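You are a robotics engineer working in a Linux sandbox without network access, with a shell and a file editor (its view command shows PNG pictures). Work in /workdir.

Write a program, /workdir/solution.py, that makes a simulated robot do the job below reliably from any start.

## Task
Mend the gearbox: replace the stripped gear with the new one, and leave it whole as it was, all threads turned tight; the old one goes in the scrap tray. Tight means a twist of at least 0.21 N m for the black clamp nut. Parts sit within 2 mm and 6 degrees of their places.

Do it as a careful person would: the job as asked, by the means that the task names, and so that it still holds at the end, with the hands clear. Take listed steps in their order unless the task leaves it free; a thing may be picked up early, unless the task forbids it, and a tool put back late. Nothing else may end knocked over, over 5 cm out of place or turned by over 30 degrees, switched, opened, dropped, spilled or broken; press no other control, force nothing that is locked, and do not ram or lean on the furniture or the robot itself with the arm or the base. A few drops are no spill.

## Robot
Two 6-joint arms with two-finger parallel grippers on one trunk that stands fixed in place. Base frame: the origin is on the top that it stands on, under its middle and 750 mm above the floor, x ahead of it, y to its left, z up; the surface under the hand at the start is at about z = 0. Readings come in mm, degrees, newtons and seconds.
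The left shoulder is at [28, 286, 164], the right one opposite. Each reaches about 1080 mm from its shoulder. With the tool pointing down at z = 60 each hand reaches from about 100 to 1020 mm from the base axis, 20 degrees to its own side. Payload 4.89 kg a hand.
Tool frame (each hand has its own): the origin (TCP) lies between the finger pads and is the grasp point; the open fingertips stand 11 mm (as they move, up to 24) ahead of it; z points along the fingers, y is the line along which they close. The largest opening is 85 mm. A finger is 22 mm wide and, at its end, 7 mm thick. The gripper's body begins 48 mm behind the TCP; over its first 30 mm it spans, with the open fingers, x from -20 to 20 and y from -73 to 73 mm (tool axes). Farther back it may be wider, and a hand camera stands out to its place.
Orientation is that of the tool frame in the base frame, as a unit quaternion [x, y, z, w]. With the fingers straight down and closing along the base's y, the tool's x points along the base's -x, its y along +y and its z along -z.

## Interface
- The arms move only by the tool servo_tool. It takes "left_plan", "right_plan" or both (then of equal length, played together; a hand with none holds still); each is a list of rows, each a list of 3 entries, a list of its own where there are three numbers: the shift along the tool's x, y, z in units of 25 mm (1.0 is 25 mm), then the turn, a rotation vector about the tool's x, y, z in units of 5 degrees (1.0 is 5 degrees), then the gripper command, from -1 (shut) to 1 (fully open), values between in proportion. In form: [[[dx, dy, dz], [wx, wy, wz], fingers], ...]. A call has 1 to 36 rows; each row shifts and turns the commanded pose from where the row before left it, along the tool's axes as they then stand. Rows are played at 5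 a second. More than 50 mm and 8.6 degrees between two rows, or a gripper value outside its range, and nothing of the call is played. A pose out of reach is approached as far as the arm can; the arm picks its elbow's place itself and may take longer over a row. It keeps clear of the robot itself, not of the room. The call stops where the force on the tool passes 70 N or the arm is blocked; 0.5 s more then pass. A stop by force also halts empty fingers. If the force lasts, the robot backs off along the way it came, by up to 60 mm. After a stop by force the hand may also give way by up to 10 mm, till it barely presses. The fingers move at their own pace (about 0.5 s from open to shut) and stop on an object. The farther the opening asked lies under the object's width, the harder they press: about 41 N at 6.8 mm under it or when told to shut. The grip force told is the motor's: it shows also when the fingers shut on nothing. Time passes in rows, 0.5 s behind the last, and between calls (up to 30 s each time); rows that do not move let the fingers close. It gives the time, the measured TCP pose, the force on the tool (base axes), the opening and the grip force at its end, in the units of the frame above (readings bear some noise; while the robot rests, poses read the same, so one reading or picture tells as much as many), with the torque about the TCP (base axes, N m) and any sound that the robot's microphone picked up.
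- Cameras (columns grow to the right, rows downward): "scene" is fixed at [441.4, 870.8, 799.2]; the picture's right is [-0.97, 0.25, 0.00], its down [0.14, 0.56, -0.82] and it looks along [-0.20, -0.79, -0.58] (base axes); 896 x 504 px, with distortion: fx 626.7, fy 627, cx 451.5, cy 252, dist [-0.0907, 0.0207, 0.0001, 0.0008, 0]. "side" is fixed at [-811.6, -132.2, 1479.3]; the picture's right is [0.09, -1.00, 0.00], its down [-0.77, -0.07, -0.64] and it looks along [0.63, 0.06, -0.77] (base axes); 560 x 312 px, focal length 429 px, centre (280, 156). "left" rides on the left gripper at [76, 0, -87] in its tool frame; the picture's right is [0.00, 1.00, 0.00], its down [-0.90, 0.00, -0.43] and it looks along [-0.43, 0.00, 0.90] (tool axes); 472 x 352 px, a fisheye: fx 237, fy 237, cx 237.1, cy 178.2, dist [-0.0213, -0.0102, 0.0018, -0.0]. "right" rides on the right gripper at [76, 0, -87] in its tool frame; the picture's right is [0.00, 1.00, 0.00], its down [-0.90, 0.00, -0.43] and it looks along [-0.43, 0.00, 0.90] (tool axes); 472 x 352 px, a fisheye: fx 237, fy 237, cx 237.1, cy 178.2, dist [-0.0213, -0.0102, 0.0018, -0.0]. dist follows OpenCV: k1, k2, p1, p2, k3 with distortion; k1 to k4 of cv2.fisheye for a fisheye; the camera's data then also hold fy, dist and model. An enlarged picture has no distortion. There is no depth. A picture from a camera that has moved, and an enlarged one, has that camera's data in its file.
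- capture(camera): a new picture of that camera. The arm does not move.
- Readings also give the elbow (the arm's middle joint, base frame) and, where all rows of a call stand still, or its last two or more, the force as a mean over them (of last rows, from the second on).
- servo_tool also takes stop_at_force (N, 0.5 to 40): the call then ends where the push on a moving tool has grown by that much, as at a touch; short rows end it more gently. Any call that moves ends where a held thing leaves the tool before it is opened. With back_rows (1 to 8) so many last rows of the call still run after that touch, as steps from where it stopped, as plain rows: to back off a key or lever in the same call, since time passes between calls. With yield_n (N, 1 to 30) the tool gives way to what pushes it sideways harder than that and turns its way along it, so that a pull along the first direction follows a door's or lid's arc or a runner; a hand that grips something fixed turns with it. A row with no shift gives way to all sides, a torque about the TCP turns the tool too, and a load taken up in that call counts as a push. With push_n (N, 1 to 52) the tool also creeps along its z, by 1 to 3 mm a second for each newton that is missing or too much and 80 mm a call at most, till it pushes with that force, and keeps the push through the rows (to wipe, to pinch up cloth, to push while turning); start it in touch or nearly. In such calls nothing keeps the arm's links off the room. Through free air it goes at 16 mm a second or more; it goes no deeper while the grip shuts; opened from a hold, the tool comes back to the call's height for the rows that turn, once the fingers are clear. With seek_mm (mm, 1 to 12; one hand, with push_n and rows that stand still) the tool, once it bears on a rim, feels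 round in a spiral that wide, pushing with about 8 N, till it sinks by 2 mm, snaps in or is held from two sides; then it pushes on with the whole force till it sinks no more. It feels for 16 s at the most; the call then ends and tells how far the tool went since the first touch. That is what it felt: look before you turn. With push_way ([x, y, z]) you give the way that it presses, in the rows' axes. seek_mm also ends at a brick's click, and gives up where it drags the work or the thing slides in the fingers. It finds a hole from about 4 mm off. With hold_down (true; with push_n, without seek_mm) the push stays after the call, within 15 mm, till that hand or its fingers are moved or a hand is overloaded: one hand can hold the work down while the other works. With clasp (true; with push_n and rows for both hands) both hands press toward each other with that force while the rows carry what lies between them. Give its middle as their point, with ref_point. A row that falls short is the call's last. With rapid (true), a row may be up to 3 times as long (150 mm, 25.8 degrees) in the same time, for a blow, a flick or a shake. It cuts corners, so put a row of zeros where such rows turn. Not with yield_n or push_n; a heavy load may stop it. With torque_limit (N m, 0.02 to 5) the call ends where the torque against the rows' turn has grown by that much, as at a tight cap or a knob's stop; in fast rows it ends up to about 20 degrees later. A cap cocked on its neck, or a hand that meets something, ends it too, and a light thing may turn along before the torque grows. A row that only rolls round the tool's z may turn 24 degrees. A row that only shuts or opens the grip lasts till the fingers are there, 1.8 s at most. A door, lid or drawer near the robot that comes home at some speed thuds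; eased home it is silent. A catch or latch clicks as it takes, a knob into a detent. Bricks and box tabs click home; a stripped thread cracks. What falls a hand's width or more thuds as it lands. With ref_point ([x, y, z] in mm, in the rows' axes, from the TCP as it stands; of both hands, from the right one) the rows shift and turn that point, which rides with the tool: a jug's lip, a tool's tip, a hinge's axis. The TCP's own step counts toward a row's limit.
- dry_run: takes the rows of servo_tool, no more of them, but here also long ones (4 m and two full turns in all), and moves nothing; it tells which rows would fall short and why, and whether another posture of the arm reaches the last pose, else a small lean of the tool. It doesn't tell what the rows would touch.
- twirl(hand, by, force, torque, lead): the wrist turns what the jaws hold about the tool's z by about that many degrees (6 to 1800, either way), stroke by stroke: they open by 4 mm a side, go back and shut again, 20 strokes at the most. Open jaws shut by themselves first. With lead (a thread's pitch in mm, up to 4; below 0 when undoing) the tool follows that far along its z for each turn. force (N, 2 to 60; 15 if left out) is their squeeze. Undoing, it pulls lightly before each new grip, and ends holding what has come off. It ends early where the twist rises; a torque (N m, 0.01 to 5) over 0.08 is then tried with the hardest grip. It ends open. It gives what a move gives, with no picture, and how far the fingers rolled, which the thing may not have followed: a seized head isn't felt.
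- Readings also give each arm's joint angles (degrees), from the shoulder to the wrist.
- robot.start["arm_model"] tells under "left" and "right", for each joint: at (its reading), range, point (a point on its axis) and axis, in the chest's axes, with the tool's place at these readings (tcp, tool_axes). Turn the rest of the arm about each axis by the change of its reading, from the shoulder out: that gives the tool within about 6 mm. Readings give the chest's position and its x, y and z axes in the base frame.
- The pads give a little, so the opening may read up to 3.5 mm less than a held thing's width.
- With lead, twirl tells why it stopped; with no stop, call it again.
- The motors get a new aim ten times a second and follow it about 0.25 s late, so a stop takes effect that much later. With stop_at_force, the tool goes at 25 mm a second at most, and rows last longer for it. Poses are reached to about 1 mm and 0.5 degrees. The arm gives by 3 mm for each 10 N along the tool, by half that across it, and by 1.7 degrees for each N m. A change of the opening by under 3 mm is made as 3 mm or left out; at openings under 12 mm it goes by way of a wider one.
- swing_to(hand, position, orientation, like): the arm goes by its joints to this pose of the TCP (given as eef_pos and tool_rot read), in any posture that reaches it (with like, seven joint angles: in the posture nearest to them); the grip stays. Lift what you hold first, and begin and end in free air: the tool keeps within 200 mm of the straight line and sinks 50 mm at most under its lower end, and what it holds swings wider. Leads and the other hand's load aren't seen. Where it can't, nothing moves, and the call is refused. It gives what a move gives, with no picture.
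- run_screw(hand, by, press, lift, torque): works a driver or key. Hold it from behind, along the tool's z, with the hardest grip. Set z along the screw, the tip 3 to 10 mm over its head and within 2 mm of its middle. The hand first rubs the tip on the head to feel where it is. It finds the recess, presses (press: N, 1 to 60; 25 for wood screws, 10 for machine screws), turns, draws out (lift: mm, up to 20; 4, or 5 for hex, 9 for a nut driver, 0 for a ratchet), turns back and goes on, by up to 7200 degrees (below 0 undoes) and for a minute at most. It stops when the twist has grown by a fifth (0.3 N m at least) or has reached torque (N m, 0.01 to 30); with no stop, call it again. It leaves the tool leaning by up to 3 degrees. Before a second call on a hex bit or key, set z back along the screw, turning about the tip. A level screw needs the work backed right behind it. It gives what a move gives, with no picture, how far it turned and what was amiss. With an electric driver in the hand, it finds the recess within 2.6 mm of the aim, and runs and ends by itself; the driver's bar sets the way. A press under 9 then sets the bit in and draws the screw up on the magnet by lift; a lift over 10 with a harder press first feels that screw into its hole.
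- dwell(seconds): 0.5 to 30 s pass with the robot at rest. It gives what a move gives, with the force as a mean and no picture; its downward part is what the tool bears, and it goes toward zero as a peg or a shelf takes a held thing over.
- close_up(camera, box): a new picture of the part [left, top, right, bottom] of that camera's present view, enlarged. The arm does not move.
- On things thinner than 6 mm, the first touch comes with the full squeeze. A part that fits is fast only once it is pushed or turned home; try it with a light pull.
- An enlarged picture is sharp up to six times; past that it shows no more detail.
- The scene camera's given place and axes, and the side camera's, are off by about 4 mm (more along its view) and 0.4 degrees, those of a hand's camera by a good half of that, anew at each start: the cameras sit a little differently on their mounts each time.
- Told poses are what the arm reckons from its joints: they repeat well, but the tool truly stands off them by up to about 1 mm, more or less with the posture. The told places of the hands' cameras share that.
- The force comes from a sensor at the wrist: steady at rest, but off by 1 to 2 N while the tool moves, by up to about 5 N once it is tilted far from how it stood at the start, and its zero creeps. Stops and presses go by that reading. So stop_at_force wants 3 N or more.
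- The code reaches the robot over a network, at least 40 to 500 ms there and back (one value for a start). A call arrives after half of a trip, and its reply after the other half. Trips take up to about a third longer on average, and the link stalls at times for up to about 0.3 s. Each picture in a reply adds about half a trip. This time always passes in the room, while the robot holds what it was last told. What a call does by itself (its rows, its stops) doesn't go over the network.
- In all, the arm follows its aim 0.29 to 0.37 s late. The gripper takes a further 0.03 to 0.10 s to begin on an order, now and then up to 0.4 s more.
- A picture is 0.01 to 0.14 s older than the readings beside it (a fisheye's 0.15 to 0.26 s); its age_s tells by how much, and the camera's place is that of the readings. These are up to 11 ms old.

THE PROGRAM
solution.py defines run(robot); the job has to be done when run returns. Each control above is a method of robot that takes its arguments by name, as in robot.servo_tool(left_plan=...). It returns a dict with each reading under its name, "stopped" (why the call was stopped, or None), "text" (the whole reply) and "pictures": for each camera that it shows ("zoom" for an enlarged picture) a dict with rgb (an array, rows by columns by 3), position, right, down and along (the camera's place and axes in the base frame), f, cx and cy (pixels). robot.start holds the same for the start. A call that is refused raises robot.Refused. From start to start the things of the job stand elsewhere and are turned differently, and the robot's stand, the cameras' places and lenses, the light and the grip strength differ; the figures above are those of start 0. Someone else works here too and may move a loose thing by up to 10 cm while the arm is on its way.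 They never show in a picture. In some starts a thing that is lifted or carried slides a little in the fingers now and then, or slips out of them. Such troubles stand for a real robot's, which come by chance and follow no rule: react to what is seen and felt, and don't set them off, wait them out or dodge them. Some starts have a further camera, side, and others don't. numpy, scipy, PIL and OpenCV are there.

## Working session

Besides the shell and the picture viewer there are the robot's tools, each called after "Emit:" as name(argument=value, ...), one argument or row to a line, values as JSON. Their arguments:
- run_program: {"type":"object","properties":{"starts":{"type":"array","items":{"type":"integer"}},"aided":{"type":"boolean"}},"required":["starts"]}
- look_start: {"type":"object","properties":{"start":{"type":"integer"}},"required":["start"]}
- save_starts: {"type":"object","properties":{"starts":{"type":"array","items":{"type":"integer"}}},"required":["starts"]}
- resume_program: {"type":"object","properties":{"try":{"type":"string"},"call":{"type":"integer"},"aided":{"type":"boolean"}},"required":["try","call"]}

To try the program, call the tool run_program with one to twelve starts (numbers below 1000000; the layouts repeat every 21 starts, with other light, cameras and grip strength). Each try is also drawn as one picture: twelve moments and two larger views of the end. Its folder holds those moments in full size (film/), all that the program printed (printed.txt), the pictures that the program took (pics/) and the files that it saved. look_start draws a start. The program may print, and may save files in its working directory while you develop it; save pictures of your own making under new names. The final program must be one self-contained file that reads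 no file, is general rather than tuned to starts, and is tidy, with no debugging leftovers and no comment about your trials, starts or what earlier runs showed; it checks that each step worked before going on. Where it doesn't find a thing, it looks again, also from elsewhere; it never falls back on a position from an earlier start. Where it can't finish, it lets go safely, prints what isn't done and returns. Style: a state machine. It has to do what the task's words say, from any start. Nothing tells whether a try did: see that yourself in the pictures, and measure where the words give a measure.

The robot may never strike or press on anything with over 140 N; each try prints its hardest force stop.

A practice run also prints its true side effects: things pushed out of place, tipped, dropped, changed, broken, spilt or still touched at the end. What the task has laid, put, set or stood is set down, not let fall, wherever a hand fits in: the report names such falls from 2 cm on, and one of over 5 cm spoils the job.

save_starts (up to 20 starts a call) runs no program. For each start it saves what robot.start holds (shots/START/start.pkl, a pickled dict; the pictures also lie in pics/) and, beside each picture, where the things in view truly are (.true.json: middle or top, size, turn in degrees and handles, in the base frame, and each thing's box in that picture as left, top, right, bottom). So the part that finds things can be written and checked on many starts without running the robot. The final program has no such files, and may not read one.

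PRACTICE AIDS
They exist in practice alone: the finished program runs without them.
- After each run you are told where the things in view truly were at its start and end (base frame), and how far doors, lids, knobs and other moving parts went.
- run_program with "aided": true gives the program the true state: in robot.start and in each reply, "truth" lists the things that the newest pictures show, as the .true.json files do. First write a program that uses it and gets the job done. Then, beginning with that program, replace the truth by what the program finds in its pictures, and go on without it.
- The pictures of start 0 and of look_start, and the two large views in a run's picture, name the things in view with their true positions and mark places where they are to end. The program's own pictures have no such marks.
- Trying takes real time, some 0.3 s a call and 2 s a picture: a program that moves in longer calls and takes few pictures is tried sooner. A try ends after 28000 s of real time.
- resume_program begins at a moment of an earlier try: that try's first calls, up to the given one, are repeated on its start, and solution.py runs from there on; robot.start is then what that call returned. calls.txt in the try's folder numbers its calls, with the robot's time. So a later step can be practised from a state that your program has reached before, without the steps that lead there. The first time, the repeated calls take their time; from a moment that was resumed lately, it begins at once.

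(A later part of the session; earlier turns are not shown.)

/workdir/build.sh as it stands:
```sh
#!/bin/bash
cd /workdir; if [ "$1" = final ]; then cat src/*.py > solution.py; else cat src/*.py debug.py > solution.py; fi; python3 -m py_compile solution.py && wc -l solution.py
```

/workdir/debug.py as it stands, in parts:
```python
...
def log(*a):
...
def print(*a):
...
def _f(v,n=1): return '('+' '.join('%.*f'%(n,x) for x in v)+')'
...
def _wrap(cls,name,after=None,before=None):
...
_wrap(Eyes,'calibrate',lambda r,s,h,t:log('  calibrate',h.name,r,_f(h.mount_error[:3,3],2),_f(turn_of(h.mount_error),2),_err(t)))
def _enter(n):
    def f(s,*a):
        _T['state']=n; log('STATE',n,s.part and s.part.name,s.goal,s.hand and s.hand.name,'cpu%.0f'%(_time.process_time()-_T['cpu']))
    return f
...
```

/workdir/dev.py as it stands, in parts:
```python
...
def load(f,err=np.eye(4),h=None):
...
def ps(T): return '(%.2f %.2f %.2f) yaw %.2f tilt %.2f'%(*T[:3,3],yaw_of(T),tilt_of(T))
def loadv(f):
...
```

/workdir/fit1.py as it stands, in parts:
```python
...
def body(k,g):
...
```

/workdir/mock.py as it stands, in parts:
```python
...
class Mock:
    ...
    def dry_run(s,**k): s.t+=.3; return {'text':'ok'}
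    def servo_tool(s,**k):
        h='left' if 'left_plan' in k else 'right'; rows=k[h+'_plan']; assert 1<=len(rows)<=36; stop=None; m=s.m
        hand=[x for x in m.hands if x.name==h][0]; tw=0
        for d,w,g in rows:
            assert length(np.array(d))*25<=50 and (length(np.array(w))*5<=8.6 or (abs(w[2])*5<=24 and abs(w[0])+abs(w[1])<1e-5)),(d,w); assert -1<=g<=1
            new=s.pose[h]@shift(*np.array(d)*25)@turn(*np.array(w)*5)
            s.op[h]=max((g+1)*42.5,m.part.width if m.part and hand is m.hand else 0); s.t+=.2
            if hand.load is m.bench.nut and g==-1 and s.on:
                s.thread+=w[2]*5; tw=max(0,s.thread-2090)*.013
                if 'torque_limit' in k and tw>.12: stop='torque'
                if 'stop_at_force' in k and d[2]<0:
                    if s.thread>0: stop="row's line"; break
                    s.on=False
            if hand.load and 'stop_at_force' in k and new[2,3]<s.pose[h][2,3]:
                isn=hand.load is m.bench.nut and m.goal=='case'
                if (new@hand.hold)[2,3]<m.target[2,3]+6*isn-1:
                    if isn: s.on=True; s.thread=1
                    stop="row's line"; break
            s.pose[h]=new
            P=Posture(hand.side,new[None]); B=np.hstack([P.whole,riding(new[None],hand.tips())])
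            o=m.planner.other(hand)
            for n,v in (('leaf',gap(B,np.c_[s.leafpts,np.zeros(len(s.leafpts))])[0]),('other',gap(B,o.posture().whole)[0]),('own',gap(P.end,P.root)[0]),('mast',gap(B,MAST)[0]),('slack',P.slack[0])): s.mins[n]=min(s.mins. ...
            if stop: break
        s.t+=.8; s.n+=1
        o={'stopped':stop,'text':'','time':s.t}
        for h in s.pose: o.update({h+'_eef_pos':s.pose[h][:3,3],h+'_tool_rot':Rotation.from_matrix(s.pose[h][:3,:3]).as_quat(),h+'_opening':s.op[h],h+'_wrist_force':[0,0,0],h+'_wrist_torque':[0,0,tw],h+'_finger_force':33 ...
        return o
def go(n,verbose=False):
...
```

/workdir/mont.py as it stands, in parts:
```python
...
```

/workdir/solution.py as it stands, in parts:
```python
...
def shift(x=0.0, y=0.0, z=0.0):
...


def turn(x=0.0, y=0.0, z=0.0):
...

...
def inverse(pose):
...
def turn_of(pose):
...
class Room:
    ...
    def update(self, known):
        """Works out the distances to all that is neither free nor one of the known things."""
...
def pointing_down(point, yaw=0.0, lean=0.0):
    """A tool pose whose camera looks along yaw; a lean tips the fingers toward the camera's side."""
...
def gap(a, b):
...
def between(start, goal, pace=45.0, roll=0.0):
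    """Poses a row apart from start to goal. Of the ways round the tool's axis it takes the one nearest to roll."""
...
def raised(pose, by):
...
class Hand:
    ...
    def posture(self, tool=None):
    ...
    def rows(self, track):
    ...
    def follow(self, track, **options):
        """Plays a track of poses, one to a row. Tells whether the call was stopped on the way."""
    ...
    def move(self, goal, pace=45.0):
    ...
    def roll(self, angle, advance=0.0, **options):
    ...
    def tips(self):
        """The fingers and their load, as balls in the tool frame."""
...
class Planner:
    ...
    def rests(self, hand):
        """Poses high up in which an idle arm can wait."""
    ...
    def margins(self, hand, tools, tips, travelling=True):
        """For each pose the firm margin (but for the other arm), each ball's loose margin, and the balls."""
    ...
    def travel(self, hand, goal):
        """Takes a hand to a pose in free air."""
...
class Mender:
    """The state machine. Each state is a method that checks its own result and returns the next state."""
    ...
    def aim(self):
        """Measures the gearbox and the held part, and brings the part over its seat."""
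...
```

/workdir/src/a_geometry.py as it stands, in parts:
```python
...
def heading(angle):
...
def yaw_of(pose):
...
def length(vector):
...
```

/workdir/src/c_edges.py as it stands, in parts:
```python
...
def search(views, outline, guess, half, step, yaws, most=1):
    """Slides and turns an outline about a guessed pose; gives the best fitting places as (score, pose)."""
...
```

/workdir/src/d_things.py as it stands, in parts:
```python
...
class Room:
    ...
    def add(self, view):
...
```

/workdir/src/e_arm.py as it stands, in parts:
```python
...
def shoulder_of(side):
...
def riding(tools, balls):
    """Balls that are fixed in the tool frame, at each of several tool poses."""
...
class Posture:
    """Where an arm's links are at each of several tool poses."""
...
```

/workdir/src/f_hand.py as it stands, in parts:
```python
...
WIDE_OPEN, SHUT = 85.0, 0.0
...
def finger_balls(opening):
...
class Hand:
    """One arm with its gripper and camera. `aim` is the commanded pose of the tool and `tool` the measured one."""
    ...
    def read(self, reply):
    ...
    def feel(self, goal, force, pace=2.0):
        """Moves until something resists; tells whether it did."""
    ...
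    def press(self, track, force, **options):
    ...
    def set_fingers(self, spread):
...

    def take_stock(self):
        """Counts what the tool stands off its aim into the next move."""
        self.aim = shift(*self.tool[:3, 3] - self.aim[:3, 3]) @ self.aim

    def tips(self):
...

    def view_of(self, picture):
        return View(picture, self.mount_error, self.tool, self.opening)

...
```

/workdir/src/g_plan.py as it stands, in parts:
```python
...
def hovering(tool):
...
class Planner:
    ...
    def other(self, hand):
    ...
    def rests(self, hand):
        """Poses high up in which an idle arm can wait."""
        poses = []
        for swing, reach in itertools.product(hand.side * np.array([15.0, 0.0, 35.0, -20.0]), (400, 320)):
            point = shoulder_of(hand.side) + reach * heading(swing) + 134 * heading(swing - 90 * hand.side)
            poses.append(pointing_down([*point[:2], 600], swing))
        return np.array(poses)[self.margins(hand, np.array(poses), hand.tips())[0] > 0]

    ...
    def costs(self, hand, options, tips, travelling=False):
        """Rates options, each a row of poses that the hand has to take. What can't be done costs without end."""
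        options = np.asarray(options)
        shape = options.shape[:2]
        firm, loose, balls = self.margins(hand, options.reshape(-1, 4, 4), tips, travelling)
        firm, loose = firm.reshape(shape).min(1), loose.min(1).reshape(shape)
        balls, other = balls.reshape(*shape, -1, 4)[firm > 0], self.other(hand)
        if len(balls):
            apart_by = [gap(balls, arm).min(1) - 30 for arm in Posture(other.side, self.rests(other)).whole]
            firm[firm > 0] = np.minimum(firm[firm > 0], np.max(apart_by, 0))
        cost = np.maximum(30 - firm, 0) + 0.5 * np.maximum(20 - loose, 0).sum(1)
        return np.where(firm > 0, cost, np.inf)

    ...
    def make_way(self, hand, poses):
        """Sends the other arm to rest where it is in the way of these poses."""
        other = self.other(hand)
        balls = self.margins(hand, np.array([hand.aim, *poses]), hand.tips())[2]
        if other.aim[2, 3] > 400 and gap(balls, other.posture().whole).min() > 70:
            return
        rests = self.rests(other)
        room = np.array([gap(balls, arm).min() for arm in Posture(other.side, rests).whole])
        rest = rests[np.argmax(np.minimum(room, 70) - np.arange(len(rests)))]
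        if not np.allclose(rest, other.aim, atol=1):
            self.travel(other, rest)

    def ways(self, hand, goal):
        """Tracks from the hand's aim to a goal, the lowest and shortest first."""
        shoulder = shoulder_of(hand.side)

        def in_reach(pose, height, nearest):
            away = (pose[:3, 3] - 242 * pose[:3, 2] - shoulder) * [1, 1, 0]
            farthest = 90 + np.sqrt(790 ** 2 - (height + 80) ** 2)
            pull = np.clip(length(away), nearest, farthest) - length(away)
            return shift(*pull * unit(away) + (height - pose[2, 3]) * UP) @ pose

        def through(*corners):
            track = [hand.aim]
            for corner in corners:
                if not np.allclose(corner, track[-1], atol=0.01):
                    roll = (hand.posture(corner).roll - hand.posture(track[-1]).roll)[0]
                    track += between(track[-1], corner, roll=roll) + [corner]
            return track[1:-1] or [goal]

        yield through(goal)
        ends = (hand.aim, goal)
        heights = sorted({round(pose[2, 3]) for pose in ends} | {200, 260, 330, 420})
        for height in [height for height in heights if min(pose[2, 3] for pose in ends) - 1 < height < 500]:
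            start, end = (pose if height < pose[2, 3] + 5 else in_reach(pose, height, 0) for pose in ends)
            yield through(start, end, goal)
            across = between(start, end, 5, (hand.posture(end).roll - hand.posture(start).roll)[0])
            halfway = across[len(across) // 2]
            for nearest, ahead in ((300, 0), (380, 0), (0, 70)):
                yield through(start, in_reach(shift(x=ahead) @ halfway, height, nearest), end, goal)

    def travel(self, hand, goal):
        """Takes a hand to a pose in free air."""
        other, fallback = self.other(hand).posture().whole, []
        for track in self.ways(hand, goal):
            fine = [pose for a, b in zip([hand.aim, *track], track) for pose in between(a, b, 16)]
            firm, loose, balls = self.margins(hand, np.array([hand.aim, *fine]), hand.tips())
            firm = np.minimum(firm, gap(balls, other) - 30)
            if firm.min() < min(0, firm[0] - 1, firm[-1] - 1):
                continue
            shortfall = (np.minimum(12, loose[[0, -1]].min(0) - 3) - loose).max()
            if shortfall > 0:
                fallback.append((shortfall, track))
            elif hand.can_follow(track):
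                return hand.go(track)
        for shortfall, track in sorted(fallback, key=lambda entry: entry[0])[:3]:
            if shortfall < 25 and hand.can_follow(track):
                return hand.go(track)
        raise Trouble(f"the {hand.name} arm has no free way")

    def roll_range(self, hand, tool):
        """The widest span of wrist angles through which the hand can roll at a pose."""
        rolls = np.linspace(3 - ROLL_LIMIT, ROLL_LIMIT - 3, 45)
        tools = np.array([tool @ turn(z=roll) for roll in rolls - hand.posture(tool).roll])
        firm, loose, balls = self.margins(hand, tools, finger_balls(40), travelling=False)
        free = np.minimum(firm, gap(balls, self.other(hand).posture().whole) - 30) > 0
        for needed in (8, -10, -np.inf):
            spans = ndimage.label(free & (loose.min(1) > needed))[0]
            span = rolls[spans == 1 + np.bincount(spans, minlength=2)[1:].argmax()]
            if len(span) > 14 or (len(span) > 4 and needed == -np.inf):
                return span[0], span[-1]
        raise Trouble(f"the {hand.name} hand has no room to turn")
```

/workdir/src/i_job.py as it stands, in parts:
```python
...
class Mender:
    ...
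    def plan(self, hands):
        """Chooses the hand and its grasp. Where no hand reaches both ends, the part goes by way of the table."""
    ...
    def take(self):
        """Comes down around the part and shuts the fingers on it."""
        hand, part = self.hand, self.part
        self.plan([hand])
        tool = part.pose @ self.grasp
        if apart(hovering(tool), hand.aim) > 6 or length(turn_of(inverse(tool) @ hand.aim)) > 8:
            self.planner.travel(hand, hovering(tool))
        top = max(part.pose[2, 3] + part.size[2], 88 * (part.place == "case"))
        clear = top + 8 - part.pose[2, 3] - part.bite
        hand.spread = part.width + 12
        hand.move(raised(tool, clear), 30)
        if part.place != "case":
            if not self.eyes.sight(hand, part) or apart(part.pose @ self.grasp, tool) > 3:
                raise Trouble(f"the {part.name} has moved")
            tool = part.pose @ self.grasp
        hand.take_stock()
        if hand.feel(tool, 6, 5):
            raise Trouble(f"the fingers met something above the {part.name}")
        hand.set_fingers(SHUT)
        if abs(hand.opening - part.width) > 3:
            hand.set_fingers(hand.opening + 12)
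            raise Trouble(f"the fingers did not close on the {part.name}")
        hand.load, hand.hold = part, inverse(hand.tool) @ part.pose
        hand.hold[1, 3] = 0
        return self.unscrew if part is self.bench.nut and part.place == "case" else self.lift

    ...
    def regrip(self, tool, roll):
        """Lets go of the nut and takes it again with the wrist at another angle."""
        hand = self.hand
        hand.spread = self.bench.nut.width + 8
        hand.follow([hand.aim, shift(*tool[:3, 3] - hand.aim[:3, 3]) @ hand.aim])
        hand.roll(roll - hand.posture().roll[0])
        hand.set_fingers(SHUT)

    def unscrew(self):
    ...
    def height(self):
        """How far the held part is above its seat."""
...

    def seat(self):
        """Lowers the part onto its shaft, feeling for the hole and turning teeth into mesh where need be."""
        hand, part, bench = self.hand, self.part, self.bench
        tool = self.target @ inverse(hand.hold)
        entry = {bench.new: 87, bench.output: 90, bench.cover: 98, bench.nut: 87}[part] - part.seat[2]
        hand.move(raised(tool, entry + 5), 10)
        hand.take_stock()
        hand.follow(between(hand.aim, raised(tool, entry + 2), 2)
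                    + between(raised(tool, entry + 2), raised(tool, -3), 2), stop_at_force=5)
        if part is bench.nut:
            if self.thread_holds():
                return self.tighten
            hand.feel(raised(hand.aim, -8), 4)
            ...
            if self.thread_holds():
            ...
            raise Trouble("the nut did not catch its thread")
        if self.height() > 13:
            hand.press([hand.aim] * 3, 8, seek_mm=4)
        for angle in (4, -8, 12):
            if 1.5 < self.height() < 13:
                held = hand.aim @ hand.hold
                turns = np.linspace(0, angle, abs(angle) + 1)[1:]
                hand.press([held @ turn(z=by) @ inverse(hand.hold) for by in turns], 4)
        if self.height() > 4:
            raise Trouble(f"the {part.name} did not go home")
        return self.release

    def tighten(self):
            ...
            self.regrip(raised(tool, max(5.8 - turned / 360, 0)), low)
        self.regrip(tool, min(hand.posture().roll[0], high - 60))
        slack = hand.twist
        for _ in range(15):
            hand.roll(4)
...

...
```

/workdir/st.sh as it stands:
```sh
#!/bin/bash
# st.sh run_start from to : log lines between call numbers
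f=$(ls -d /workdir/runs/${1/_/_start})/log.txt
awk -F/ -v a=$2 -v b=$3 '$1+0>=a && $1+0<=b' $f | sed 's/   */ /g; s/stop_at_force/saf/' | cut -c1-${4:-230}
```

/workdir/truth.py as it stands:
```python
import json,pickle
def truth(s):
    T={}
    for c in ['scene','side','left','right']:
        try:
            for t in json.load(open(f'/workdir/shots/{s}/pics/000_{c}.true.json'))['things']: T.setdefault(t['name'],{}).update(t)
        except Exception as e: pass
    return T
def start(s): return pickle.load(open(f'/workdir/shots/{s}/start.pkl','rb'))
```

```bash
cd /workdir && cat > x1.py <<'EOF'

def run(robot):
    import pickle
    m=Mender(robot); pl=m.planner; m.room.seen_free[:]=True; m.room.seen_free[0,0,0]=False; m.room.update([])
    rng=np.random.default_rng(int(abs(robot.start['left_eef_pos'][0])*10))
    for h in m.hands: h.move(raised(h.aim,max(450-h.aim[2,3],0)))
    out=[]
    for a,b in (m.hands,m.hands[::-1]):
        R=pl.rests(a); Rb=pl.rests(b)
        pl.travel(b,Rb[0])
        for k in rng.permutation(len(R))[:3]:
            pl.travel(a,R[k]); n=0
            arm=a.posture().whole
            while n<45:
                p=[rng.uniform(100,330),a.side*rng.uniform(60,520),rng.choice([38,90,152])]
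                goal=pointing_down(p,rng.uniform(0,360))
                firm,_,balls=pl.margins(b,goal[None],b.tips())
                g=gap(balls,arm)[0]
                if firm[0]<10 or not 20<g<100: continue
                n+=1
                mid=pointing_down([400,0,p[2]],0); mid[:3,:3]=goal[:3,:3]
                mid2=shift(x=400-p[0])@goal
                t=between(b.aim,mid,45,(b.posture(mid).roll-b.posture().roll)[0])[::-4][::-1]+[mid2,goal]
                txt=robot.dry_run(**b.rows(t))['text']
                out.append((a.side,a.aim,goal,g,len(t),txt))
    pickle.dump(out,open('out.pkl','wb'))
EOF
cat src/*.py x1.py > solution.py
```

```text
(no output)
```

Emit:
run_program(
  starts=[1,2,3,4],
  aided=true,
)

```text
start 1: the program ran to its end; ended at 80 s after 288 calls; force stops 0; side effects: none; picture: runs/013_start1/film.png
truly, at the start (base frame, mm): gearbox case middle [199.0, 56.0, 45.0], turned -116.0 degrees; brass pinion middle [224.0, 106.0, 59.0], turned -116.0 degrees; new gear middle [206.0, 311.0, 14.0], turned -89.0 degrees; orange output gear middle [185.0, 27.0, 82.0], turned -116.0 degrees; clear gearbox cover middle [199.0, 56.0, 84.0], turned -116.0 degrees; black clamp nut middle [206.0, 70.0, 93.0], turned -116.0 degrees; stripped gear middle [206.0, 70.0, 64.0], turned -116.0 degrees; gears scrap top [230.0, -295.0, 4.0], turned -64.0 degrees; gearbox leaflet middle [435.0, 66.0, 133.0], turned -91.0 degrees; blue t-shirt middle [311.0, 572.0, 28.0], its own corners (two of the hem, then the upper outer ends) [[252.0, 520.0, 2.0], [290.0, 608.0, 1.0], [369.0, 508.0, 1.0], [327.0, 525.0, 37.0]], the middle of its top edge [335.0, 535.0, 29.0], 22% lying open
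truly, at the end (base frame, mm): gearbox case middle [199.0, 56.0, 45.0], turned -116.0 degrees; brass pinion middle [224.0, 106.0, 59.0], turned -116.0 degrees; new gear middle [206.0, 311.0, 14.0], turned -89.0 degrees; orange output gear middle [185.0, 27.0, 82.0], turned -116.0 degrees; clear gearbox cover middle [199.0, 56.0, 84.0], turned -116.0 degrees; black clamp nut middle [206.0, 70.0, 93.0], turned -116.0 degrees; stripped gear middle [206.0, 70.0, 64.0], turned -116.0 degrees; gears scrap top [230.0, -295.0, 4.0], turned -64.0 degrees

start 2: the program ran to its end; ended at 106 s after 288 calls; force stops 0; side effects: none; picture: runs/013_start2/film.png
truly, at the start (base frame, mm): gearbox case middle [208.0, 21.0, 45.0], turned -73.0 degrees; brass pinion middle [192.0, 75.0, 59.0], turned -73.0 degrees; new gear middle [207.0, 235.0, 14.0], turned -108.0 degrees; orange output gear middle [218.0, -9.0, 82.0], turned -73.0 degrees; clear gearbox cover middle [208.0, 21.0, 84.0], turned -73.0 degrees; black clamp nut middle [203.0, 36.0, 93.0], turned -73.0 degrees; stripped gear middle [203.0, 36.0, 64.0], turned -73.0 degrees; gears scrap top [203.0, -343.0, 4.0], turned -94.0 degrees; gearbox leaflet middle [470.0, 9.0, 133.0], turned -85.0 degrees
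truly, at the end (base frame, mm): gearbox case middle [208.0, 21.0, 45.0], turned -73.0 degrees; brass pinion middle [192.0, 75.0, 59.0], turned -73.0 degrees; new gear middle [207.0, 235.0, 14.0], turned -108.0 degrees; orange output gear middle [218.0, -9.0, 82.0], turned -73.0 degrees; clear gearbox cover middle [208.0, 21.0, 84.0], turned -73.0 degrees; black clamp nut middle [203.0, 36.0, 93.0], turned -73.0 degrees; stripped gear middle [203.0, 36.0, 64.0], turned -73.0 degrees; gears scrap top [203.0, -343.0, 4.0], turned -94.0 degrees

start 3: the program ran to its end; ended at 36 s after 288 calls; force stops 0; side effects: none; picture: runs/013_start3/film.png
truly, at the start (base frame, mm): gearbox case middle [153.0, -75.0, 45.0], turned -86.0 degrees; brass pinion middle [149.0, -19.0, 59.0], turned -86.0 degrees; new gear middle [205.0, 223.0, 14.0], turned -124.0 degrees; orange output gear middle [156.0, -107.0, 82.0], turned -86.0 degrees; clear gearbox cover middle [153.0, -75.0, 84.0], turned -86.0 degrees; black clamp nut middle [152.0, -59.0, 93.0], turned -86.0 degrees; stripped gear middle [152.0, -59.0, 64.0], turned -86.0 degrees; gears scrap top [198.0, -375.0, 4.0], turned -96.0 degrees; gearbox leaflet middle [468.0, -100.0, 133.0], turned -77.0 degrees; green plug middle [376.0, -646.0, 11.0], turned -180.0 degrees; green plug middle [332.0, -646.0, 11.0], turned 180.0 degrees; red plug middle [294.0, -648.0, 10.0], turned -180.0 degrees; scrap tray middle [198.0, -375.0, 26.0], turned -96.0 degrees; red plug middle [250.0, -648.0, 10.0], turned -180.0 degrees; blue plug middle [212.0, -648.0, 9.0], turned -180.0 degrees; green lead middle [354.0, -748.0, 7.0]
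truly, at the end (base frame, mm): gearbox case middle [153.0, -75.0, 45.0], turned -86.0 degrees; brass pinion middle [149.0, -19.0, 59.0], turned -86.0 degrees; new gear middle [205.0, 223.0, 14.0], turned -124.0 degrees; orange output gear middle [156.0, -107.0, 82.0], turned -86.0 degrees; clear gearbox cover middle [153.0, -75.0, 84.0], turned -86.0 degrees; black clamp nut middle [152.0, -59.0, 93.0], turned -86.0 degrees; stripped gear middle [152.0, -59.0, 64.0], turned -86.0 degrees; gears scrap top [198.0, -375.0, 4.0], turned -96.0 degrees

start 4: the program ran to its end; ended at 64 s after 288 calls; force stops 0; side effects: none; picture: runs/013_start4/film.png
truly, at the start (base frame, mm): gearbox case middle [178.0, 22.0, 45.0], turned -39.0 degrees; new gear middle [294.0, 294.0, 14.0], turned -85.0 degrees; orange output gear middle [203.0, 2.0, 82.0], turned -39.0 degrees; clear gearbox cover middle [178.0, 22.0, 84.0], turned -39.0 degrees; black clamp nut middle [166.0, 32.0, 93.0], turned -39.0 degrees; stripped gear middle [166.0, 32.0, 64.0], turned -39.0 degrees; gears scrap top [242.0, -329.0, 4.0], turned -65.0 degrees; gearbox leaflet middle [463.0, -37.0, 133.0], turned -89.0 degrees; spares tray middle [298.0, 294.0, 21.0], turned -85.0 degrees
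truly, at the end (base frame, mm): gearbox case middle [178.0, 22.0, 45.0], turned -39.0 degrees; brass pinion middle [135.0, 57.0, 59.0], turned -39.0 degrees; new gear middle [294.0, 294.0, 14.0], turned -85.0 degrees; orange output gear middle [203.0, 2.0, 82.0], turned -39.0 degrees; clear gearbox cover middle [178.0, 22.0, 84.0], turned -39.0 degrees; black clamp nut middle [166.0, 32.0, 93.0], turned -39.0 degrees; stripped gear middle [166.0, 32.0, 64.0], turned -39.0 degrees; gears scrap top [242.0, -329.0, 4.0], turned -65.0 degrees
```

```bash
cd /workdir && cat > t10.py <<'EOF'
from dev import *
import re,collections
names=['foot']*3+['sh']*4+['up']*11+['el']*3+['fore']*10+['w1']*4+['w2']*4+['w3']*4+['body']*3+['cam']*2+['kn']*5+['f']*8
D=collections.defaultdict(list); why_=collections.Counter()
for f in glob.glob('runs/013_*/out.pkl'):
    for side,A,G,g,n,txt in pickle.load(open(f,'rb')):
        m=re.search(r'row ([0-9, ]+) \(row \d+: ([^;]*);',txt)
        bad=False
        if m:
            rows=[int(x) for x in m.group(1).split(',')]; why_[m.group(2),rows[0]-n]+=1
            if rows!=[n] or 'other arm' not in m.group(2): continue
            bad=True
        a=np.vstack([Posture(-side,G[None]).whole[0],riding(G[None],finger_balls(85))[0]]); b=Posture(side,A[None]).whole[0]
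        d=length(a[:,None,:3]-b[None,:,:3])-a[:,None,3]-b[None,:,3]; i,j=np.unravel_index(d.argmin(),d.shape)
        D[names[i],names[j]].append((round(d.min()),bad))
print(why_)
for k,v in D.items(): print(k,len(v),'bad',sorted(x for x,b in v if b)[-12:],'ok',sorted(x for x,b in v if not b)[:8])
EOF
python3 t10.py
```

```text
Counter({('joint 3 at its end (1 is at the shoulder)', -1): 43, ('the arm would meet the other arm', 0): 35, ('joint 6 at its end (1 is at the shoulder)', -1): 27, ('joint 6 at its end (1 is at the shoulder)', -2): 18, ('joint 6 at its end (1 is at the shoulder)', 0): 8, ("the arm would meet the robot's body", 0): 3})
('cam', 'up') 44 bad [27, 30] ok [22, 27, 27, 28, 32, 33, 35, 36]
('kn', 'sh') 314 bad [21, 21, 21, 22, 22, 23, 27, 28, 36] ok [21, 21, 22, 22, 22, 23, 23, 25]
('f', 'sh') 53 bad [21, 22, 23, 26, 30] ok [26, 26, 26, 26, 28, 28, 29, 29]
('body', 'sh') 139 bad [21, 23, 24, 29, 33, 34] ok [20, 21, 21, 23, 24, 24, 25, 26]
('w2', 'up') 131 bad [22, 25, 26, 28] ok [20, 20, 21, 22, 23, 24, 24, 25]
('cam', 'sh') 194 bad [20, 25, 36] ok [21, 22, 23, 25, 25, 25, 26, 27]
('cam', 'foot') 40 bad [] ok [21, 26, 27, 27, 28, 28, 29, 29]
('kn', 'foot') 49 bad [23, 27] ok [23, 36, 37, 38, 41, 42, 43, 44]
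('body', 'foot') 14 bad [21, 28, 28] ok [38, 41, 48, 53, 58, 69, 72, 80]
('body', 'up') 3 bad [29] ok [39, 60]
```

```bash
cd /workdir && cat > t9.py <<'EOF'
from dev import *
names=['foot']*3+['sh']*4+['up']*11+['el']*3+['fore']*10+['w1']*4+['w2']*4+['w3']*4+['body']*3+['cam']*2+['kn']*5+['f']*8
from truth import start
class R: start=start(1)
m=Mender(R); v=loadv(sorted(glob.glob('runs/012_start1/v*.pkl'))[-1]); b=m.bench
for t in [b.case,b.scrap,b.spares]+b.parts:
    t.pose,pl=v.d['things'][t.name]
    if pl: t.place=pl
for f in glob.glob('overviews/1/*.pkl'): m.room.add(loadv(f))
m.planner.things=b.standing; m.room.update([b.case,b.scrap,b.spares])
l,r=m.hands; l.aim=pointing_down([390.9,157.3,600],-20); r.aim=pointing_down([390,-155.6,600],20); l.calibrated=r.calibrated=True
m.part=b.new; m.goal='case'; m.hand=l; m.plan(m.hands); goal=hovering(b.new.pose@m.grasp); print(m.hand.name,ps(goal))
B=l.posture().whole[0]
for tr in m.planner.ways(r,goal):
    if len(tr)!=16: continue
    A=m.planner.margins(r,np.array(tr),r.tips())[2]; o=[]
    for a in A[8:]:
        d=length(a[:,None,:3]-B[None,:,:3])-a[:,None,3]-B[None,:,3]; i,j=np.unravel_index(d.argmin(),d.shape); o.append('%s-%s %d'%(names[i],names[j],d.min()))
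    print(o)
EOF
python3 t9.py
```

```text
right (206.04 311.95 152.00) yaw -74.04 tilt 180.00
```

```bash
cd /workdir && sed -i 's/    if len(tr)!=16: continue/    if len(tr)>24: continue/; s/for a in A\[8:\]/for a in A[10:]/; s/    print(o)/    print(len(tr),o)/' t9.py && python3 t9.py
```

```text
right (206.04 311.95 152.00) yaw -74.04 tilt 180.00
15 ['w1-kn 112', 'kn-up 122', 'kn-up 103', 'kn-up 86', 'kn-sh 61']
15 ['w1-kn 112', 'kn-up 122', 'kn-up 103', 'kn-up 86', 'kn-sh 61']
19 ['w3-kn 164', 'w3-kn 198', 'w3-kn 198', 'kn-sh 190', 'kn-sh 160', 'kn-sh 133', 'kn-sh 108', 'kn-sh 84', 'kn-sh 61']
19 ['w3-kn 164', 'w3-kn 198', 'w3-kn 198', 'kn-sh 190', 'kn-sh 160', 'kn-sh 133', 'kn-sh 108', 'kn-sh 84', 'kn-sh 61']
20 ['w3-kn 153', 'w3-kn 186', 'w3-kn 186', 'w3-kn 186', 'w3-kn 192', 'kn-sh 180', 'kn-sh 150', 'kn-sh 119', 'kn-sh 91', 'kn-sh 61']
18 ['w3-cam 82', 'w1-kn 92', 'kn-up 103', 'kn-up 85', 'f-sh 73', 'f-sh 73', 'f-sh 67', 'kn-sh 61']
21 ['w3-kn 153', 'w3-kn 153', 'w3-kn 157', 'kn-up 167', 'kn-up 138', 'kn-up 111', 'kn-up 90', 'f-sh 73', 'f-sh 73', 'f-sh 67', 'kn-sh 61']
21 ['w3-kn 153', 'w3-kn 153', 'w3-kn 157', 'kn-up 167', 'kn-up 138', 'kn-up 111', 'kn-up 90', 'f-sh 73', 'f-sh 73', 'f-sh 67', 'kn-sh 61']
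22 ['w3-kn 139', 'w3-kn 139', 'w3-kn 139', 'w3-kn 146', 'w3-kn 158', 'kn-up 154', 'kn-up 124', 'kn-up 97', 'f-sh 73', 'f-sh 73', 'f-sh 67', 'kn-sh 61']
18 ['w1-kn 50', 'w1-kn 61', 'w1-kn 86', 'kn-up 74', 'kn-up 74', 'kn-up 74', 'f-sh 70', 'kn-sh 61']
21 ['w3-kn 99', 'w3-kn 105', 'w3-kn 119', 'w1-kn 117', 'w1-kn 107', 'kn-up 89', 'kn-up 74', 'kn-up 74', 'kn-up 74', 'f-sh 70', 'kn-sh 61']
21 ['w3-kn 99', 'w3-kn 105', 'w3-kn 119', 'w1-kn 117', 'w1-kn 107', 'kn-up 89', 'kn-up 74', 'kn-up 74', 'kn-up 74', 'f-sh 70', 'kn-sh 61']
22 ['w3-kn 80', 'w3-kn 80', 'w3-kn 90', 'w3-kn 106', 'w1-kn 108', 'w1-kn 102', 'kn-up 96', 'kn-up 74', 'kn-up 74', 'kn-up 74', 'f-sh 70', 'kn-sh 61']
18 ['w1-kn 11', 'w1-kn 29', 'w3-fore 36', 'w3-fore 36', 'w3-fore 69', 'kn-up 74', 'f-sh 72', 'kn-sh 61']
21 ['w3-kn 52', 'w3-cam 59', 'w1-kn 60', 'w1-kn 44', 'w1-kn 45', 'w3-fore 36', 'w3-fore 36', 'w3-fore 69', 'kn-up 74', 'f-sh 72', 'kn-sh 61']
21 ['w3-kn 52', 'w3-cam 59', 'w1-kn 60', 'w1-kn 44', 'w1-kn 45', 'w3-fore 36', 'w3-fore 36', 'w3-fore 69', 'kn-up 74', 'f-sh 72', 'kn-sh 61']
21 ['w3-kn 30', 'w3-cam 47', 'w1-kn 46', 'w1-kn 36', 'w1-kn 42', 'w3-fore 36', 'w3-fore 36', 'w3-fore 69', 'kn-up 74', 'f-sh 72', 'kn-sh 61']
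20 ['w1-kn 13', 'w1-kn 16', 'w1-kn 16', 'w1-kn 24', 'w3-fore 46', 'w3-fore 66', 'kn-up 70', 'kn-up 71', 'f-sh 72', 'kn-sh 61']
22 ['w3-cam 15', 'w1-kn 27', 'w1-kn 11', 'w1-kn 16', 'w1-kn 16', 'w1-kn 24', 'w3-fore 46', 'w3-fore 66', 'kn-up 70', 'kn-up 71', 'f-sh 72', 'kn-sh 61']
22 ['w3-cam 15', 'w1-kn 27', 'w1-kn 11', 'w1-kn 16', 'w1-kn 16', 'w1-kn 24', 'w3-fore 46', 'w3-fore 66', 'kn-up 70', 'kn-up 71', 'f-sh 72', 'kn-sh 61']
22 ['w3-cam -16', 'w3-cam 6', 'w1-kn 4', 'w1-kn 16', 'w1-kn 16', 'w1-kn 24', 'w3-fore 46', 'w3-fore 66', 'kn-up 70', 'kn-up 71', 'f-sh 72', 'kn-sh 61']
```

```bash
cd /workdir && cat > x2.py <<'EOF'

def run(robot):
    m=Mender(robot); pl=m.planner; m.room.seen_free[:]=True; m.room.seen_free[0,0,0]=False; m.room.update([])
    for h in m.hands: h.move(raised(h.aim,max(450-h.aim[2,3],0)))
    l,h=m.hands; pl.travel(l,pl.rests(l)[0]); pl.travel(h,pointing_down([210,20,450],20)); pl.travel(h,pointing_down([210,20,230],20))
    f=open('log.txt','w')
    def rep(t):
        e=h.tool[:3,3]-h.aim[:3,3]; w=turn_of(h.tool@inverse(h.aim))
        print('%-8s %5.1f %5.1f %5.1f | %5.2f %5.2f %5.2f'%(t,*e,*w),file=f)
    rep('start')
    def mv(t,x,y,z,yaw=0,**k):
        g=shift(x,y,z)@h.aim@turn(z=yaw); h.follow(between(h.aim,g,2 if k else 45)+[g],**k); rep(t)
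    for i in range(5): mv('dn5',0,0,-5)
    h.follow([h.aim]*3); rep('wait')
    for i in range(3): mv('up5',0,0,5)
    for i in range(3): mv('dn15f',0,0,-15,stop_at_force=5)
    mv('up50',0,0,50)
    for i in range(4): mv('x.3dn3',.3,0,-3)
    for i in range(4):
        g=shift(0,.3,0)@h.aim; h.follow([raised(h.aim,2),g,g]); rep('det.3')
    for i in range(3): mv('x.3',.3,0,0)
    for i in range(3): mv('x-.6',-.6,0,0)
    for i in range(4): mv('yaw.2dn',0,0,-3,.2)
    for i in range(4): h.roll(150*(-1)**i); rep('roll')
    for i in range(2): h.roll(150*(-1)**i,.42); rep('rolladv')
    for i in range(4): mv('x60',60*(-1)**i,0,0); mv('z20',0,0,20*(-1)**i)
    f.close()
EOF
cat src/*.py x2.py > solution.py
```

```text
(no output)
```

Emit:
run_program(
  starts=[2,23],
  aided=true,
)

```text
start 2: the program ran to its end; ended at 86 s after 53 calls; force stops 0; side effects: none; picture: runs/014_start2/film.png
truly, at the start (base frame, mm): gearbox case middle [208.0, 21.0, 45.0], turned -73.0 degrees; brass pinion middle [192.0, 75.0, 59.0], turned -73.0 degrees; new gear middle [207.0, 235.0, 14.0], turned -108.0 degrees; orange output gear middle [218.0, -9.0, 82.0], turned -73.0 degrees; clear gearbox cover middle [208.0, 21.0, 84.0], turned -73.0 degrees; black clamp nut middle [203.0, 36.0, 93.0], turned -73.0 degrees; stripped gear middle [203.0, 36.0, 64.0], turned -73.0 degrees; gears scrap top [203.0, -343.0, 4.0], turned -94.0 degrees; gearbox leaflet middle [470.0, 9.0, 133.0], turned -85.0 degrees
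truly, at the end (base frame, mm): gearbox case middle [208.0, 21.0, 45.0], turned -73.0 degrees; brass pinion middle [192.0, 75.0, 59.0], turned -73.0 degrees; new gear middle [207.0, 235.0, 14.0], turned -108.0 degrees; orange output gear middle [218.0, -9.0, 82.0], turned -73.0 degrees; clear gearbox cover middle [208.0, 21.0, 84.0], turned -73.0 degrees; black clamp nut middle [203.0, 36.0, 93.0], turned -73.0 degrees; stripped gear middle [203.0, 36.0, 64.0], turned -73.0 degrees; gears scrap top [203.0, -343.0, 4.0], turned -94.0 degrees; gearbox leaflet middle [470.0, 9.0, 133.0], turned -85.0 degrees; spares tray middle [211.0, 233.0, 21.0], turned -108.0 degrees; scrap tray middle [203.0, -343.0, 26.0], turned -94.0 degrees

start 23: the program ran to its end; ended at 89 s after 53 calls; force stops 0; side effects: none; picture: runs/014_start23/film.png
truly, at the start (base frame, mm): gearbox case middle [208.0, 21.0, 45.0], turned -73.0 degrees; brass pinion middle [192.0, 75.0, 59.0], turned -73.0 degrees; new gear middle [207.0, 235.0, 14.0], turned -108.0 degrees; orange output gear middle [218.0, -9.0, 82.0], turned -73.0 degrees; clear gearbox cover middle [208.0, 21.0, 84.0], turned -73.0 degrees; black clamp nut middle [203.0, 36.0, 93.0], turned -73.0 degrees; stripped gear middle [203.0, 36.0, 64.0], turned -73.0 degrees; gears scrap top [203.0, -343.0, 4.0], turned -94.0 degrees; gearbox leaflet middle [470.0, 9.0, 133.0], turned -85.0 degrees; spares tray middle [211.0, 233.0, 21.0], turned -108.0 degrees
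truly, at the end (base frame, mm): gearbox case middle [208.0, 21.0, 45.0], turned -73.0 degrees; brass pinion middle [192.0, 75.0, 59.0], turned -73.0 degrees; new gear middle [207.0, 235.0, 14.0], turned -108.0 degrees; orange output gear middle [218.0, -9.0, 82.0], turned -73.0 degrees; clear gearbox cover middle [208.0, 21.0, 84.0], turned -73.0 degrees; black clamp nut middle [203.0, 36.0, 93.0], turned -73.0 degrees; stripped gear middle [203.0, 36.0, 64.0], turned -73.0 degrees; gears scrap top [203.0, -343.0, 4.0], turned -94.0 degrees; gearbox leaflet middle [470.0, 9.0, 133.0], turned -85.0 degrees; spares tray middle [211.0, 233.0, 21.0], turned -108.0 degrees; scrap tray middle [203.0, -343.0, 26.0], turned -94.0 degrees
```

```bash
cd /workdir && paste runs/014_start2/log.txt runs/014_start23/log.txt | cut -c1-46,56-
```

```text
start     -0.1   0.0   0.4 | -0.02  0.11 -0.19  -0.4   0.1   0.4 |  0.00  0.00  0.04
dn5        0.2   0.0   0.1 | -0.02  0.11 -0.19  -0.3  -0.2   0.2 |  0.00  0.00  0.04
dn5       -0.1  -0.1   0.3 |  0.09  0.13 -0.19  -0.4  -0.2   0.7 |  0.00  0.00  0.04
dn5        0.1   0.0   0.0 | -0.02  0.11 -0.19  -0.4  -0.1   0.5 |  0.00  0.00  0.04
dn5        0.0   0.1   0.8 |  0.09  0.13 -0.19  -0.4   0.1   0.0 |  0.00  0.00  0.04
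dn5        0.1   0.3   0.5 | -0.02  0.11 -0.19  -0.4   0.0   0.2 |  0.00  0.00  0.04
wait       0.1   0.3   0.5 |  0.09  0.13 -0.19  -0.5   0.0   0.2 |  0.00  0.00  0.04
up5       -0.1   0.0   0.0 |  0.09  0.13 -0.19  -0.5  -0.1   0.6 |  0.00  0.00  0.04
up5       -0.1  -0.2   0.5 | -0.02  0.11 -0.19  -0.5  -0.2   0.6 |  0.00  0.00  0.04
up5        0.1   0.2   0.4 |  0.09  0.13 -0.19  -0.4  -0.2  -0.4 |  0.00  0.00  0.04
dn15f     -0.1   0.1  -0.2 | -0.02  0.11 -0.19  -0.5   0.0  -0.2 |  0.00  0.00  0.04
dn15f     -0.1   0.1   0.2 | -0.02  0.11 -0.19  -0.4   0.1   0.4 |  0.00  0.00  0.04
dn15f     -0.1   0.3   0.1 |  0.09  0.13 -0.19  -0.5   0.0   0.0 |  0.00  0.00  0.04
up50      -0.2  -0.2  -0.1 |  0.09  0.13 -0.19  -0.9   0.1   0.0 |  0.00  0.00  0.04
x.3dn3     0.5   0.0  -0.1 |  0.09  0.13 -0.19   0.0   0.0  -0.3 |  0.00  0.00  0.04
x.3dn3     0.1   0.0  -0.5 | -0.02  0.11 -0.19  -0.3  -0.3  -0.5 |  0.00  0.00  0.04
x.3dn3    -0.4  -0.1  -0.7 | -0.02  0.11 -0.19  -0.6  -0.2  -0.6 |  0.00  0.00  0.04
x.3dn3     0.5  -0.1  -0.6 |  0.09  0.13 -0.19   0.1  -0.3  -0.6 |  0.00  0.00  0.04
det.3      0.4  -0.4  -0.5 |  0.09  0.13 -0.19  -0.0   0.0  -0.4 |  0.00  0.00  0.04
det.3      0.1   0.3   0.0 | -0.02  0.11 -0.19  -0.0  -0.1   0.1 |  0.00  0.00  0.04
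det.3      0.1  -0.1   0.0 | -0.02  0.11 -0.19  -0.0  -0.5   0.2 |  0.00  0.00  0.04
det.3      0.1  -0.4   0.0 | -0.02  0.11 -0.19   0.2   0.4  -0.5 |  0.00  0.00  0.04
x.3       -0.2  -0.4   0.1 | -0.02  0.11 -0.19  -0.1   0.4  -0.4 |  0.00  0.00  0.04
x.3       -0.5  -0.4   0.1 | -0.02  0.11 -0.19  -0.4   0.4  -0.4 |  0.00  0.00  0.04
x.3        0.4  -0.3   0.1 |  0.09  0.13 -0.19  -0.7   0.4  -0.4 |  0.00  0.00  0.04
x-.6      -0.2  -0.4   0.2 | -0.02  0.11 -0.19  -0.1   0.4  -0.4 |  0.00  0.00  0.04
x-.6       0.5  -0.4   0.2 | -0.02  0.11 -0.19   0.5   0.4  -0.4 |  0.00  0.00  0.04
x-.6       0.1  -0.5   0.1 | -0.02  0.11 -0.19  -0.2   0.3  -0.5 |  0.00  0.00  0.04
yaw.2dn    0.4  -0.4   0.0 |  0.09  0.13  0.01  -0.0   0.1   0.0 |  0.00  0.00  0.24
yaw.2dn    0.2  -0.4  -0.1 |  0.09  0.13  0.21  -0.2   0.3  -0.4 |  0.00  0.00 -0.15
yaw.2dn    0.2  -0.6  -0.2 | -0.02  0.11 -0.06  -0.2   0.2  -0.3 |  0.00  0.00  0.05
yaw.2dn   -0.0  -0.5  -0.2 | -0.02  0.11  0.14  -0.2   0.3  -0.3 |  0.00  0.00  0.25
roll       1.1  -0.3  -0.5 | -0.05  0.10  9.62   0.8  -1.0  -0.5 | -0.05  0.10  9.72
roll       0.7  -0.3  -0.7 |  0.11  0.02  9.76   0.6  -1.0  -0.7 | -0.15  0.21  9.87
roll       0.6  -0.3  -0.2 |  0.31  0.14  9.62   0.6  -1.1  -0.2 |  0.21  0.10  9.62
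roll       0.3  -0.5  -0.3 |  0.09  0.13  9.76   0.4  -1.0  -0.3 | -0.04  0.23  9.98
rolladv    0.6  -0.4  -1.1 |  0.11  0.30  9.72   0.4  -1.1  -0.3 |  0.21  0.10  9.62
rolladv    0.5  -0.3  -0.8 | -0.06  0.34  9.87   0.2  -0.7  -0.6 |  0.30  0.28  9.76
x60       -0.1   9.6  -0.7 | -0.08  0.45  9.76  -0.4   9.2  -1.4 |  0.30  0.28  9.62
z20       -0.0   9.3  -0.8 | -0.04  0.23  9.65  -0.5   9.0  -0.8 |  0.32  0.17  9.62
x60        0.9  -1.2  -0.8 | -0.04  0.23  9.65   1.2  -0.6  -1.2 |  0.32  0.17  9.62
z20        0.8  -0.9  -1.0 | -0.04  0.23  9.76   0.2  -0.6  -0.8 |  0.30  0.28  9.62
x60        0.5   9.0  -0.6 |  0.06  0.36  9.76  -0.6   9.5  -0.4 |  0.30  0.28  9.62
z20        0.2   8.9  -1.2 | -0.04  0.23  9.76  -0.1   9.2  -0.5 |  0.32  0.17  9.62
x60        0.7  -1.0  -0.8 | -0.04  0.23  9.65   0.7  -0.3  -1.1 |  0.32  0.17  9.62
z20        0.9  -0.9  -0.7 | -0.04  0.23  9.76   0.6  -0.7  -1.0 |  0.30  0.28  9.62
```

```bash
cd /workdir
python3 - <<'EOF'
def sub(p,a,b):
    s=open(p).read(); assert s.count(a)==1,(p,a,s.count(a)); open(p,'w').write(s.replace(a,b))
F='src/f_hand.py'; G='src/g_plan.py'; J='src/i_job.py'
sub(F,'''    def take_stock(self):
        """Counts what the tool stands off its aim into the next move."""
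        self.aim = shift(*self.tool[:3, 3] - self.aim[:3, 3]) @ self.aim
''','''    def settle(self, goal, within=(0.25, 0.25, 1.0)):
        """Brings the tool in free air closer to a nearby goal than the arm's least step, by small detours."""
        for _ in range(5):
            off, turned = self.tool[:3, 3] - self.aim[:3, 3], turn_of(inverse(self.aim) @ self.tool)
            self.aim = shift(*off - off.clip(-0.3, 0.3)) @ self.aim @ turn(*turned - turned.clip(-0.2, 0.2))
            miss = self.tool[:3, 3] - goal[:3, 3]
            wide = np.abs(miss) > within
            if not wide.any() and length(turn_of(inverse(goal) @ self.tool)) < 0.5:
                return
            goal = shift(*np.where(wide, 0, self.aim[:3, 3] - goal[:3, 3]).clip(-1e-3, 1e-3)) @ goal
            self.go([shift(*-2 * np.sign(miss) * wide) @ goal, goal])
''')
sub(F,'''            goal = shift(*np.where(wide, 0, self.aim[:3, 3] - goal[:3, 3]).clip(-1e-3, 1e-3)) @ goal
''','')
sub(F,'''    def view_of(self''','''    def body(self, tools=None):
        """The whole arm as balls, at its aim or at each of several tool poses."""
        tools = self.aim[None] if tools is None else tools
        return np.hstack([Posture(self.side, tools).whole, riding(tools, self.tips())])

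    def view_of(self''')
sub(G,'for arm in Posture(other.side, self.rests(other)).whole]','for arm in other.body(self.rests(other))]')
sub(G,'gap(balls, other.posture().whole).min() > 70','gap(balls, other.body()).min() > 70')
sub(G,'for arm in Posture(other.side, rests).whole])','for arm in other.body(rests)])')
sub(G,'self.other(hand).posture().whole, []','self.other(hand).body(), []')
sub(G,'gap(balls, self.other(hand).posture().whole) - 30','gap(balls, self.other(hand).body()) - 36')
sub(G,'gap(balls, other) - 30','gap(balls, other) - 36')
sub(G,'.min(1) - 30 for arm','.min(1) - 36 for arm')
sub(G,'''for swing, reach in itertools.product(hand.side * np.array([15.0, 0.0, 35.0, -20.0]), (400, 320)):
            point = shoulder_of(hand.side) + reach * heading(swing) + 134 * heading(swing - 90 * hand.side)
            poses.append(pointing_down([*point[:2], 600], swing))''','''for swing, reach in itertools.product(hand.side * np.array([15.0, 0.0, 35.0, -20.0]), (400, 320)):
            point = shoulder_of(hand.side) + reach * heading(swing) + 134 * heading(swing - 90 * hand.side)
            poses.append(pointing_down([*point[:2], 650], swing))''')
sub(G,'''                yield through(start, in_reach(shift(x=ahead) @ halfway, height, nearest), end, goal)
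''','''                yield through(start, in_reach(shift(x=ahead) @ halfway, height, nearest), end, goal)
        direct, chance = through(goal), np.random.default_rng(0)
        for _ in range(60):
            picks = np.sort(chance.integers(len(direct), size=2))
            yield through(*(shift(*chance.normal([0, 0, 60], 70)) @ direct[pick] for pick in picks), goal)
''')
sub(J,'''        hand.take_stock()
        if hand.feel(tool, 6, 5):''','''        hand.settle(raised(tool, clear), (0.6, 0.6, 1.0))
        if hand.feel(tool, 6, 5):''')
sub(J,'''        hand.spread = self.bench.nut.width + 8
        hand.follow([hand.aim, shift(*tool[:3, 3] - hand.aim[:3, 3]) @ hand.aim])
        hand.roll(roll - hand.posture().roll[0])
        hand.set_fingers(SHUT)
''','''        point = [*hand.tool[:2, 3], tool[2, 3]]
        hand.set_fingers(self.bench.nut.width + 8)
        hand.roll(roll - hand.posture().roll[0])
        hand.settle(pointing_down(point, yaw_of(hand.aim) + 180), (0.7, 0.7, 1.2))
        idle = hand.twist
        hand.set_fingers(SHUT)
        return idle
''')
sub(J,'''        self.regrip(tool, min(hand.posture().roll[0], high - 60))
        slack = hand.twist
''','''        slack = self.regrip(tool, min(hand.posture().roll[0], high - 60))
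''')
sub(J,'''        hand.move(raised(tool, entry + 5), 10)
        hand.take_stock()
        hand.follow(between(hand.aim, raised(tool, entry + 2), 2)
                    + between(raised(tool, entry + 2), raised(tool, -3), 2), stop_at_force=5)
''','''        hand.move(raised(tool, entry + 5), 10)
        hand.settle(raised(tool, entry + 5))
        self.sink()
''')
sub(J,'''        if self.height() > 13:
            hand.press([hand.aim] * 3, 8, seek_mm=4)
        for angle in (4, -8, 12):
            if 1.5 < self.height() < 13:
                held = hand.aim @ hand.hold
                turns = np.linspace(0, angle, abs(angle) + 1)[1:]
                hand.press([held @ turn(z=by) @ inverse(hand.hold) for by in turns], 4)
''','''        if self.height() > 13:
            hand.press([hand.aim] * 3, 6, seek_mm=3)
            self.sink()
        for angle in (1, -2, 3, -4) if part is bench.cover else (4, -8, 12):
            if 2.5 < self.height() < 13:
                held = hand.aim @ hand.hold
                turns = np.linspace(0, angle, abs(angle) + 1)[1:]
                hand.press([held @ turn(z=by) @ inverse(hand.hold) for by in turns], 4)
''')
sub(J,'''    def seat(self):
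''','''    def sink(self):
        """Lowers the held part as far as it goes; where it catches on a shaft's edge, a firmer push follows."""
        hand = self.hand
        for _ in range(3):
            hand.feel(raised(hand.aim, -self.height() - 3), 5)
            caught = self.height()
            if caught < 9:
                return
            hand.feel(raised(hand.aim, -5), 9, 1)
            if self.height() > caught - 1:
                return

    def seat(self):
''')
s=open('debug.py').read()
s=s.replace("def _enter(n):","_wrap(Hand,'settle',lambda r,h,g,*a:log('    settle',_f(h.tool[:3,3]-g[:3,3],2),_f(turn_of(inverse(g)@h.tool),2)))\n_wrap(Mender,'sink',lambda r,m:log('  sink height %.1f'%m.height()))\ndef _enter(n):")
open('debug.py','w').write(s)
EOF
./build.sh; sed -i "s/o.posture().whole/o.body()/" mock.py; timeout 550 python3 mock.py 1 10
```

```text
1512 solution.py
1 OK t402 n170 cpu29 [199.0, 56.0] {'leaf': 37, 'other': 38, 'own': 128, 'mast': 41, 'slack': 15} cla:r>(250,-120) cov:r>(390,-240) out:r>(150,-80) str:l>s new:r>c out:r>c cov:r>c cla:r>c
10 OK t607 n363 cpu32 [208.0, -298.0] {'leaf': 23, 'other': 30, 'own': 77, 'mast': 84, 'slack': 15} cla:l>(490,20) cov:l>(390,-20) out:l>(250,-160) str:r15>s new:l>c out:l>c cov:l>c cla:l>c
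```

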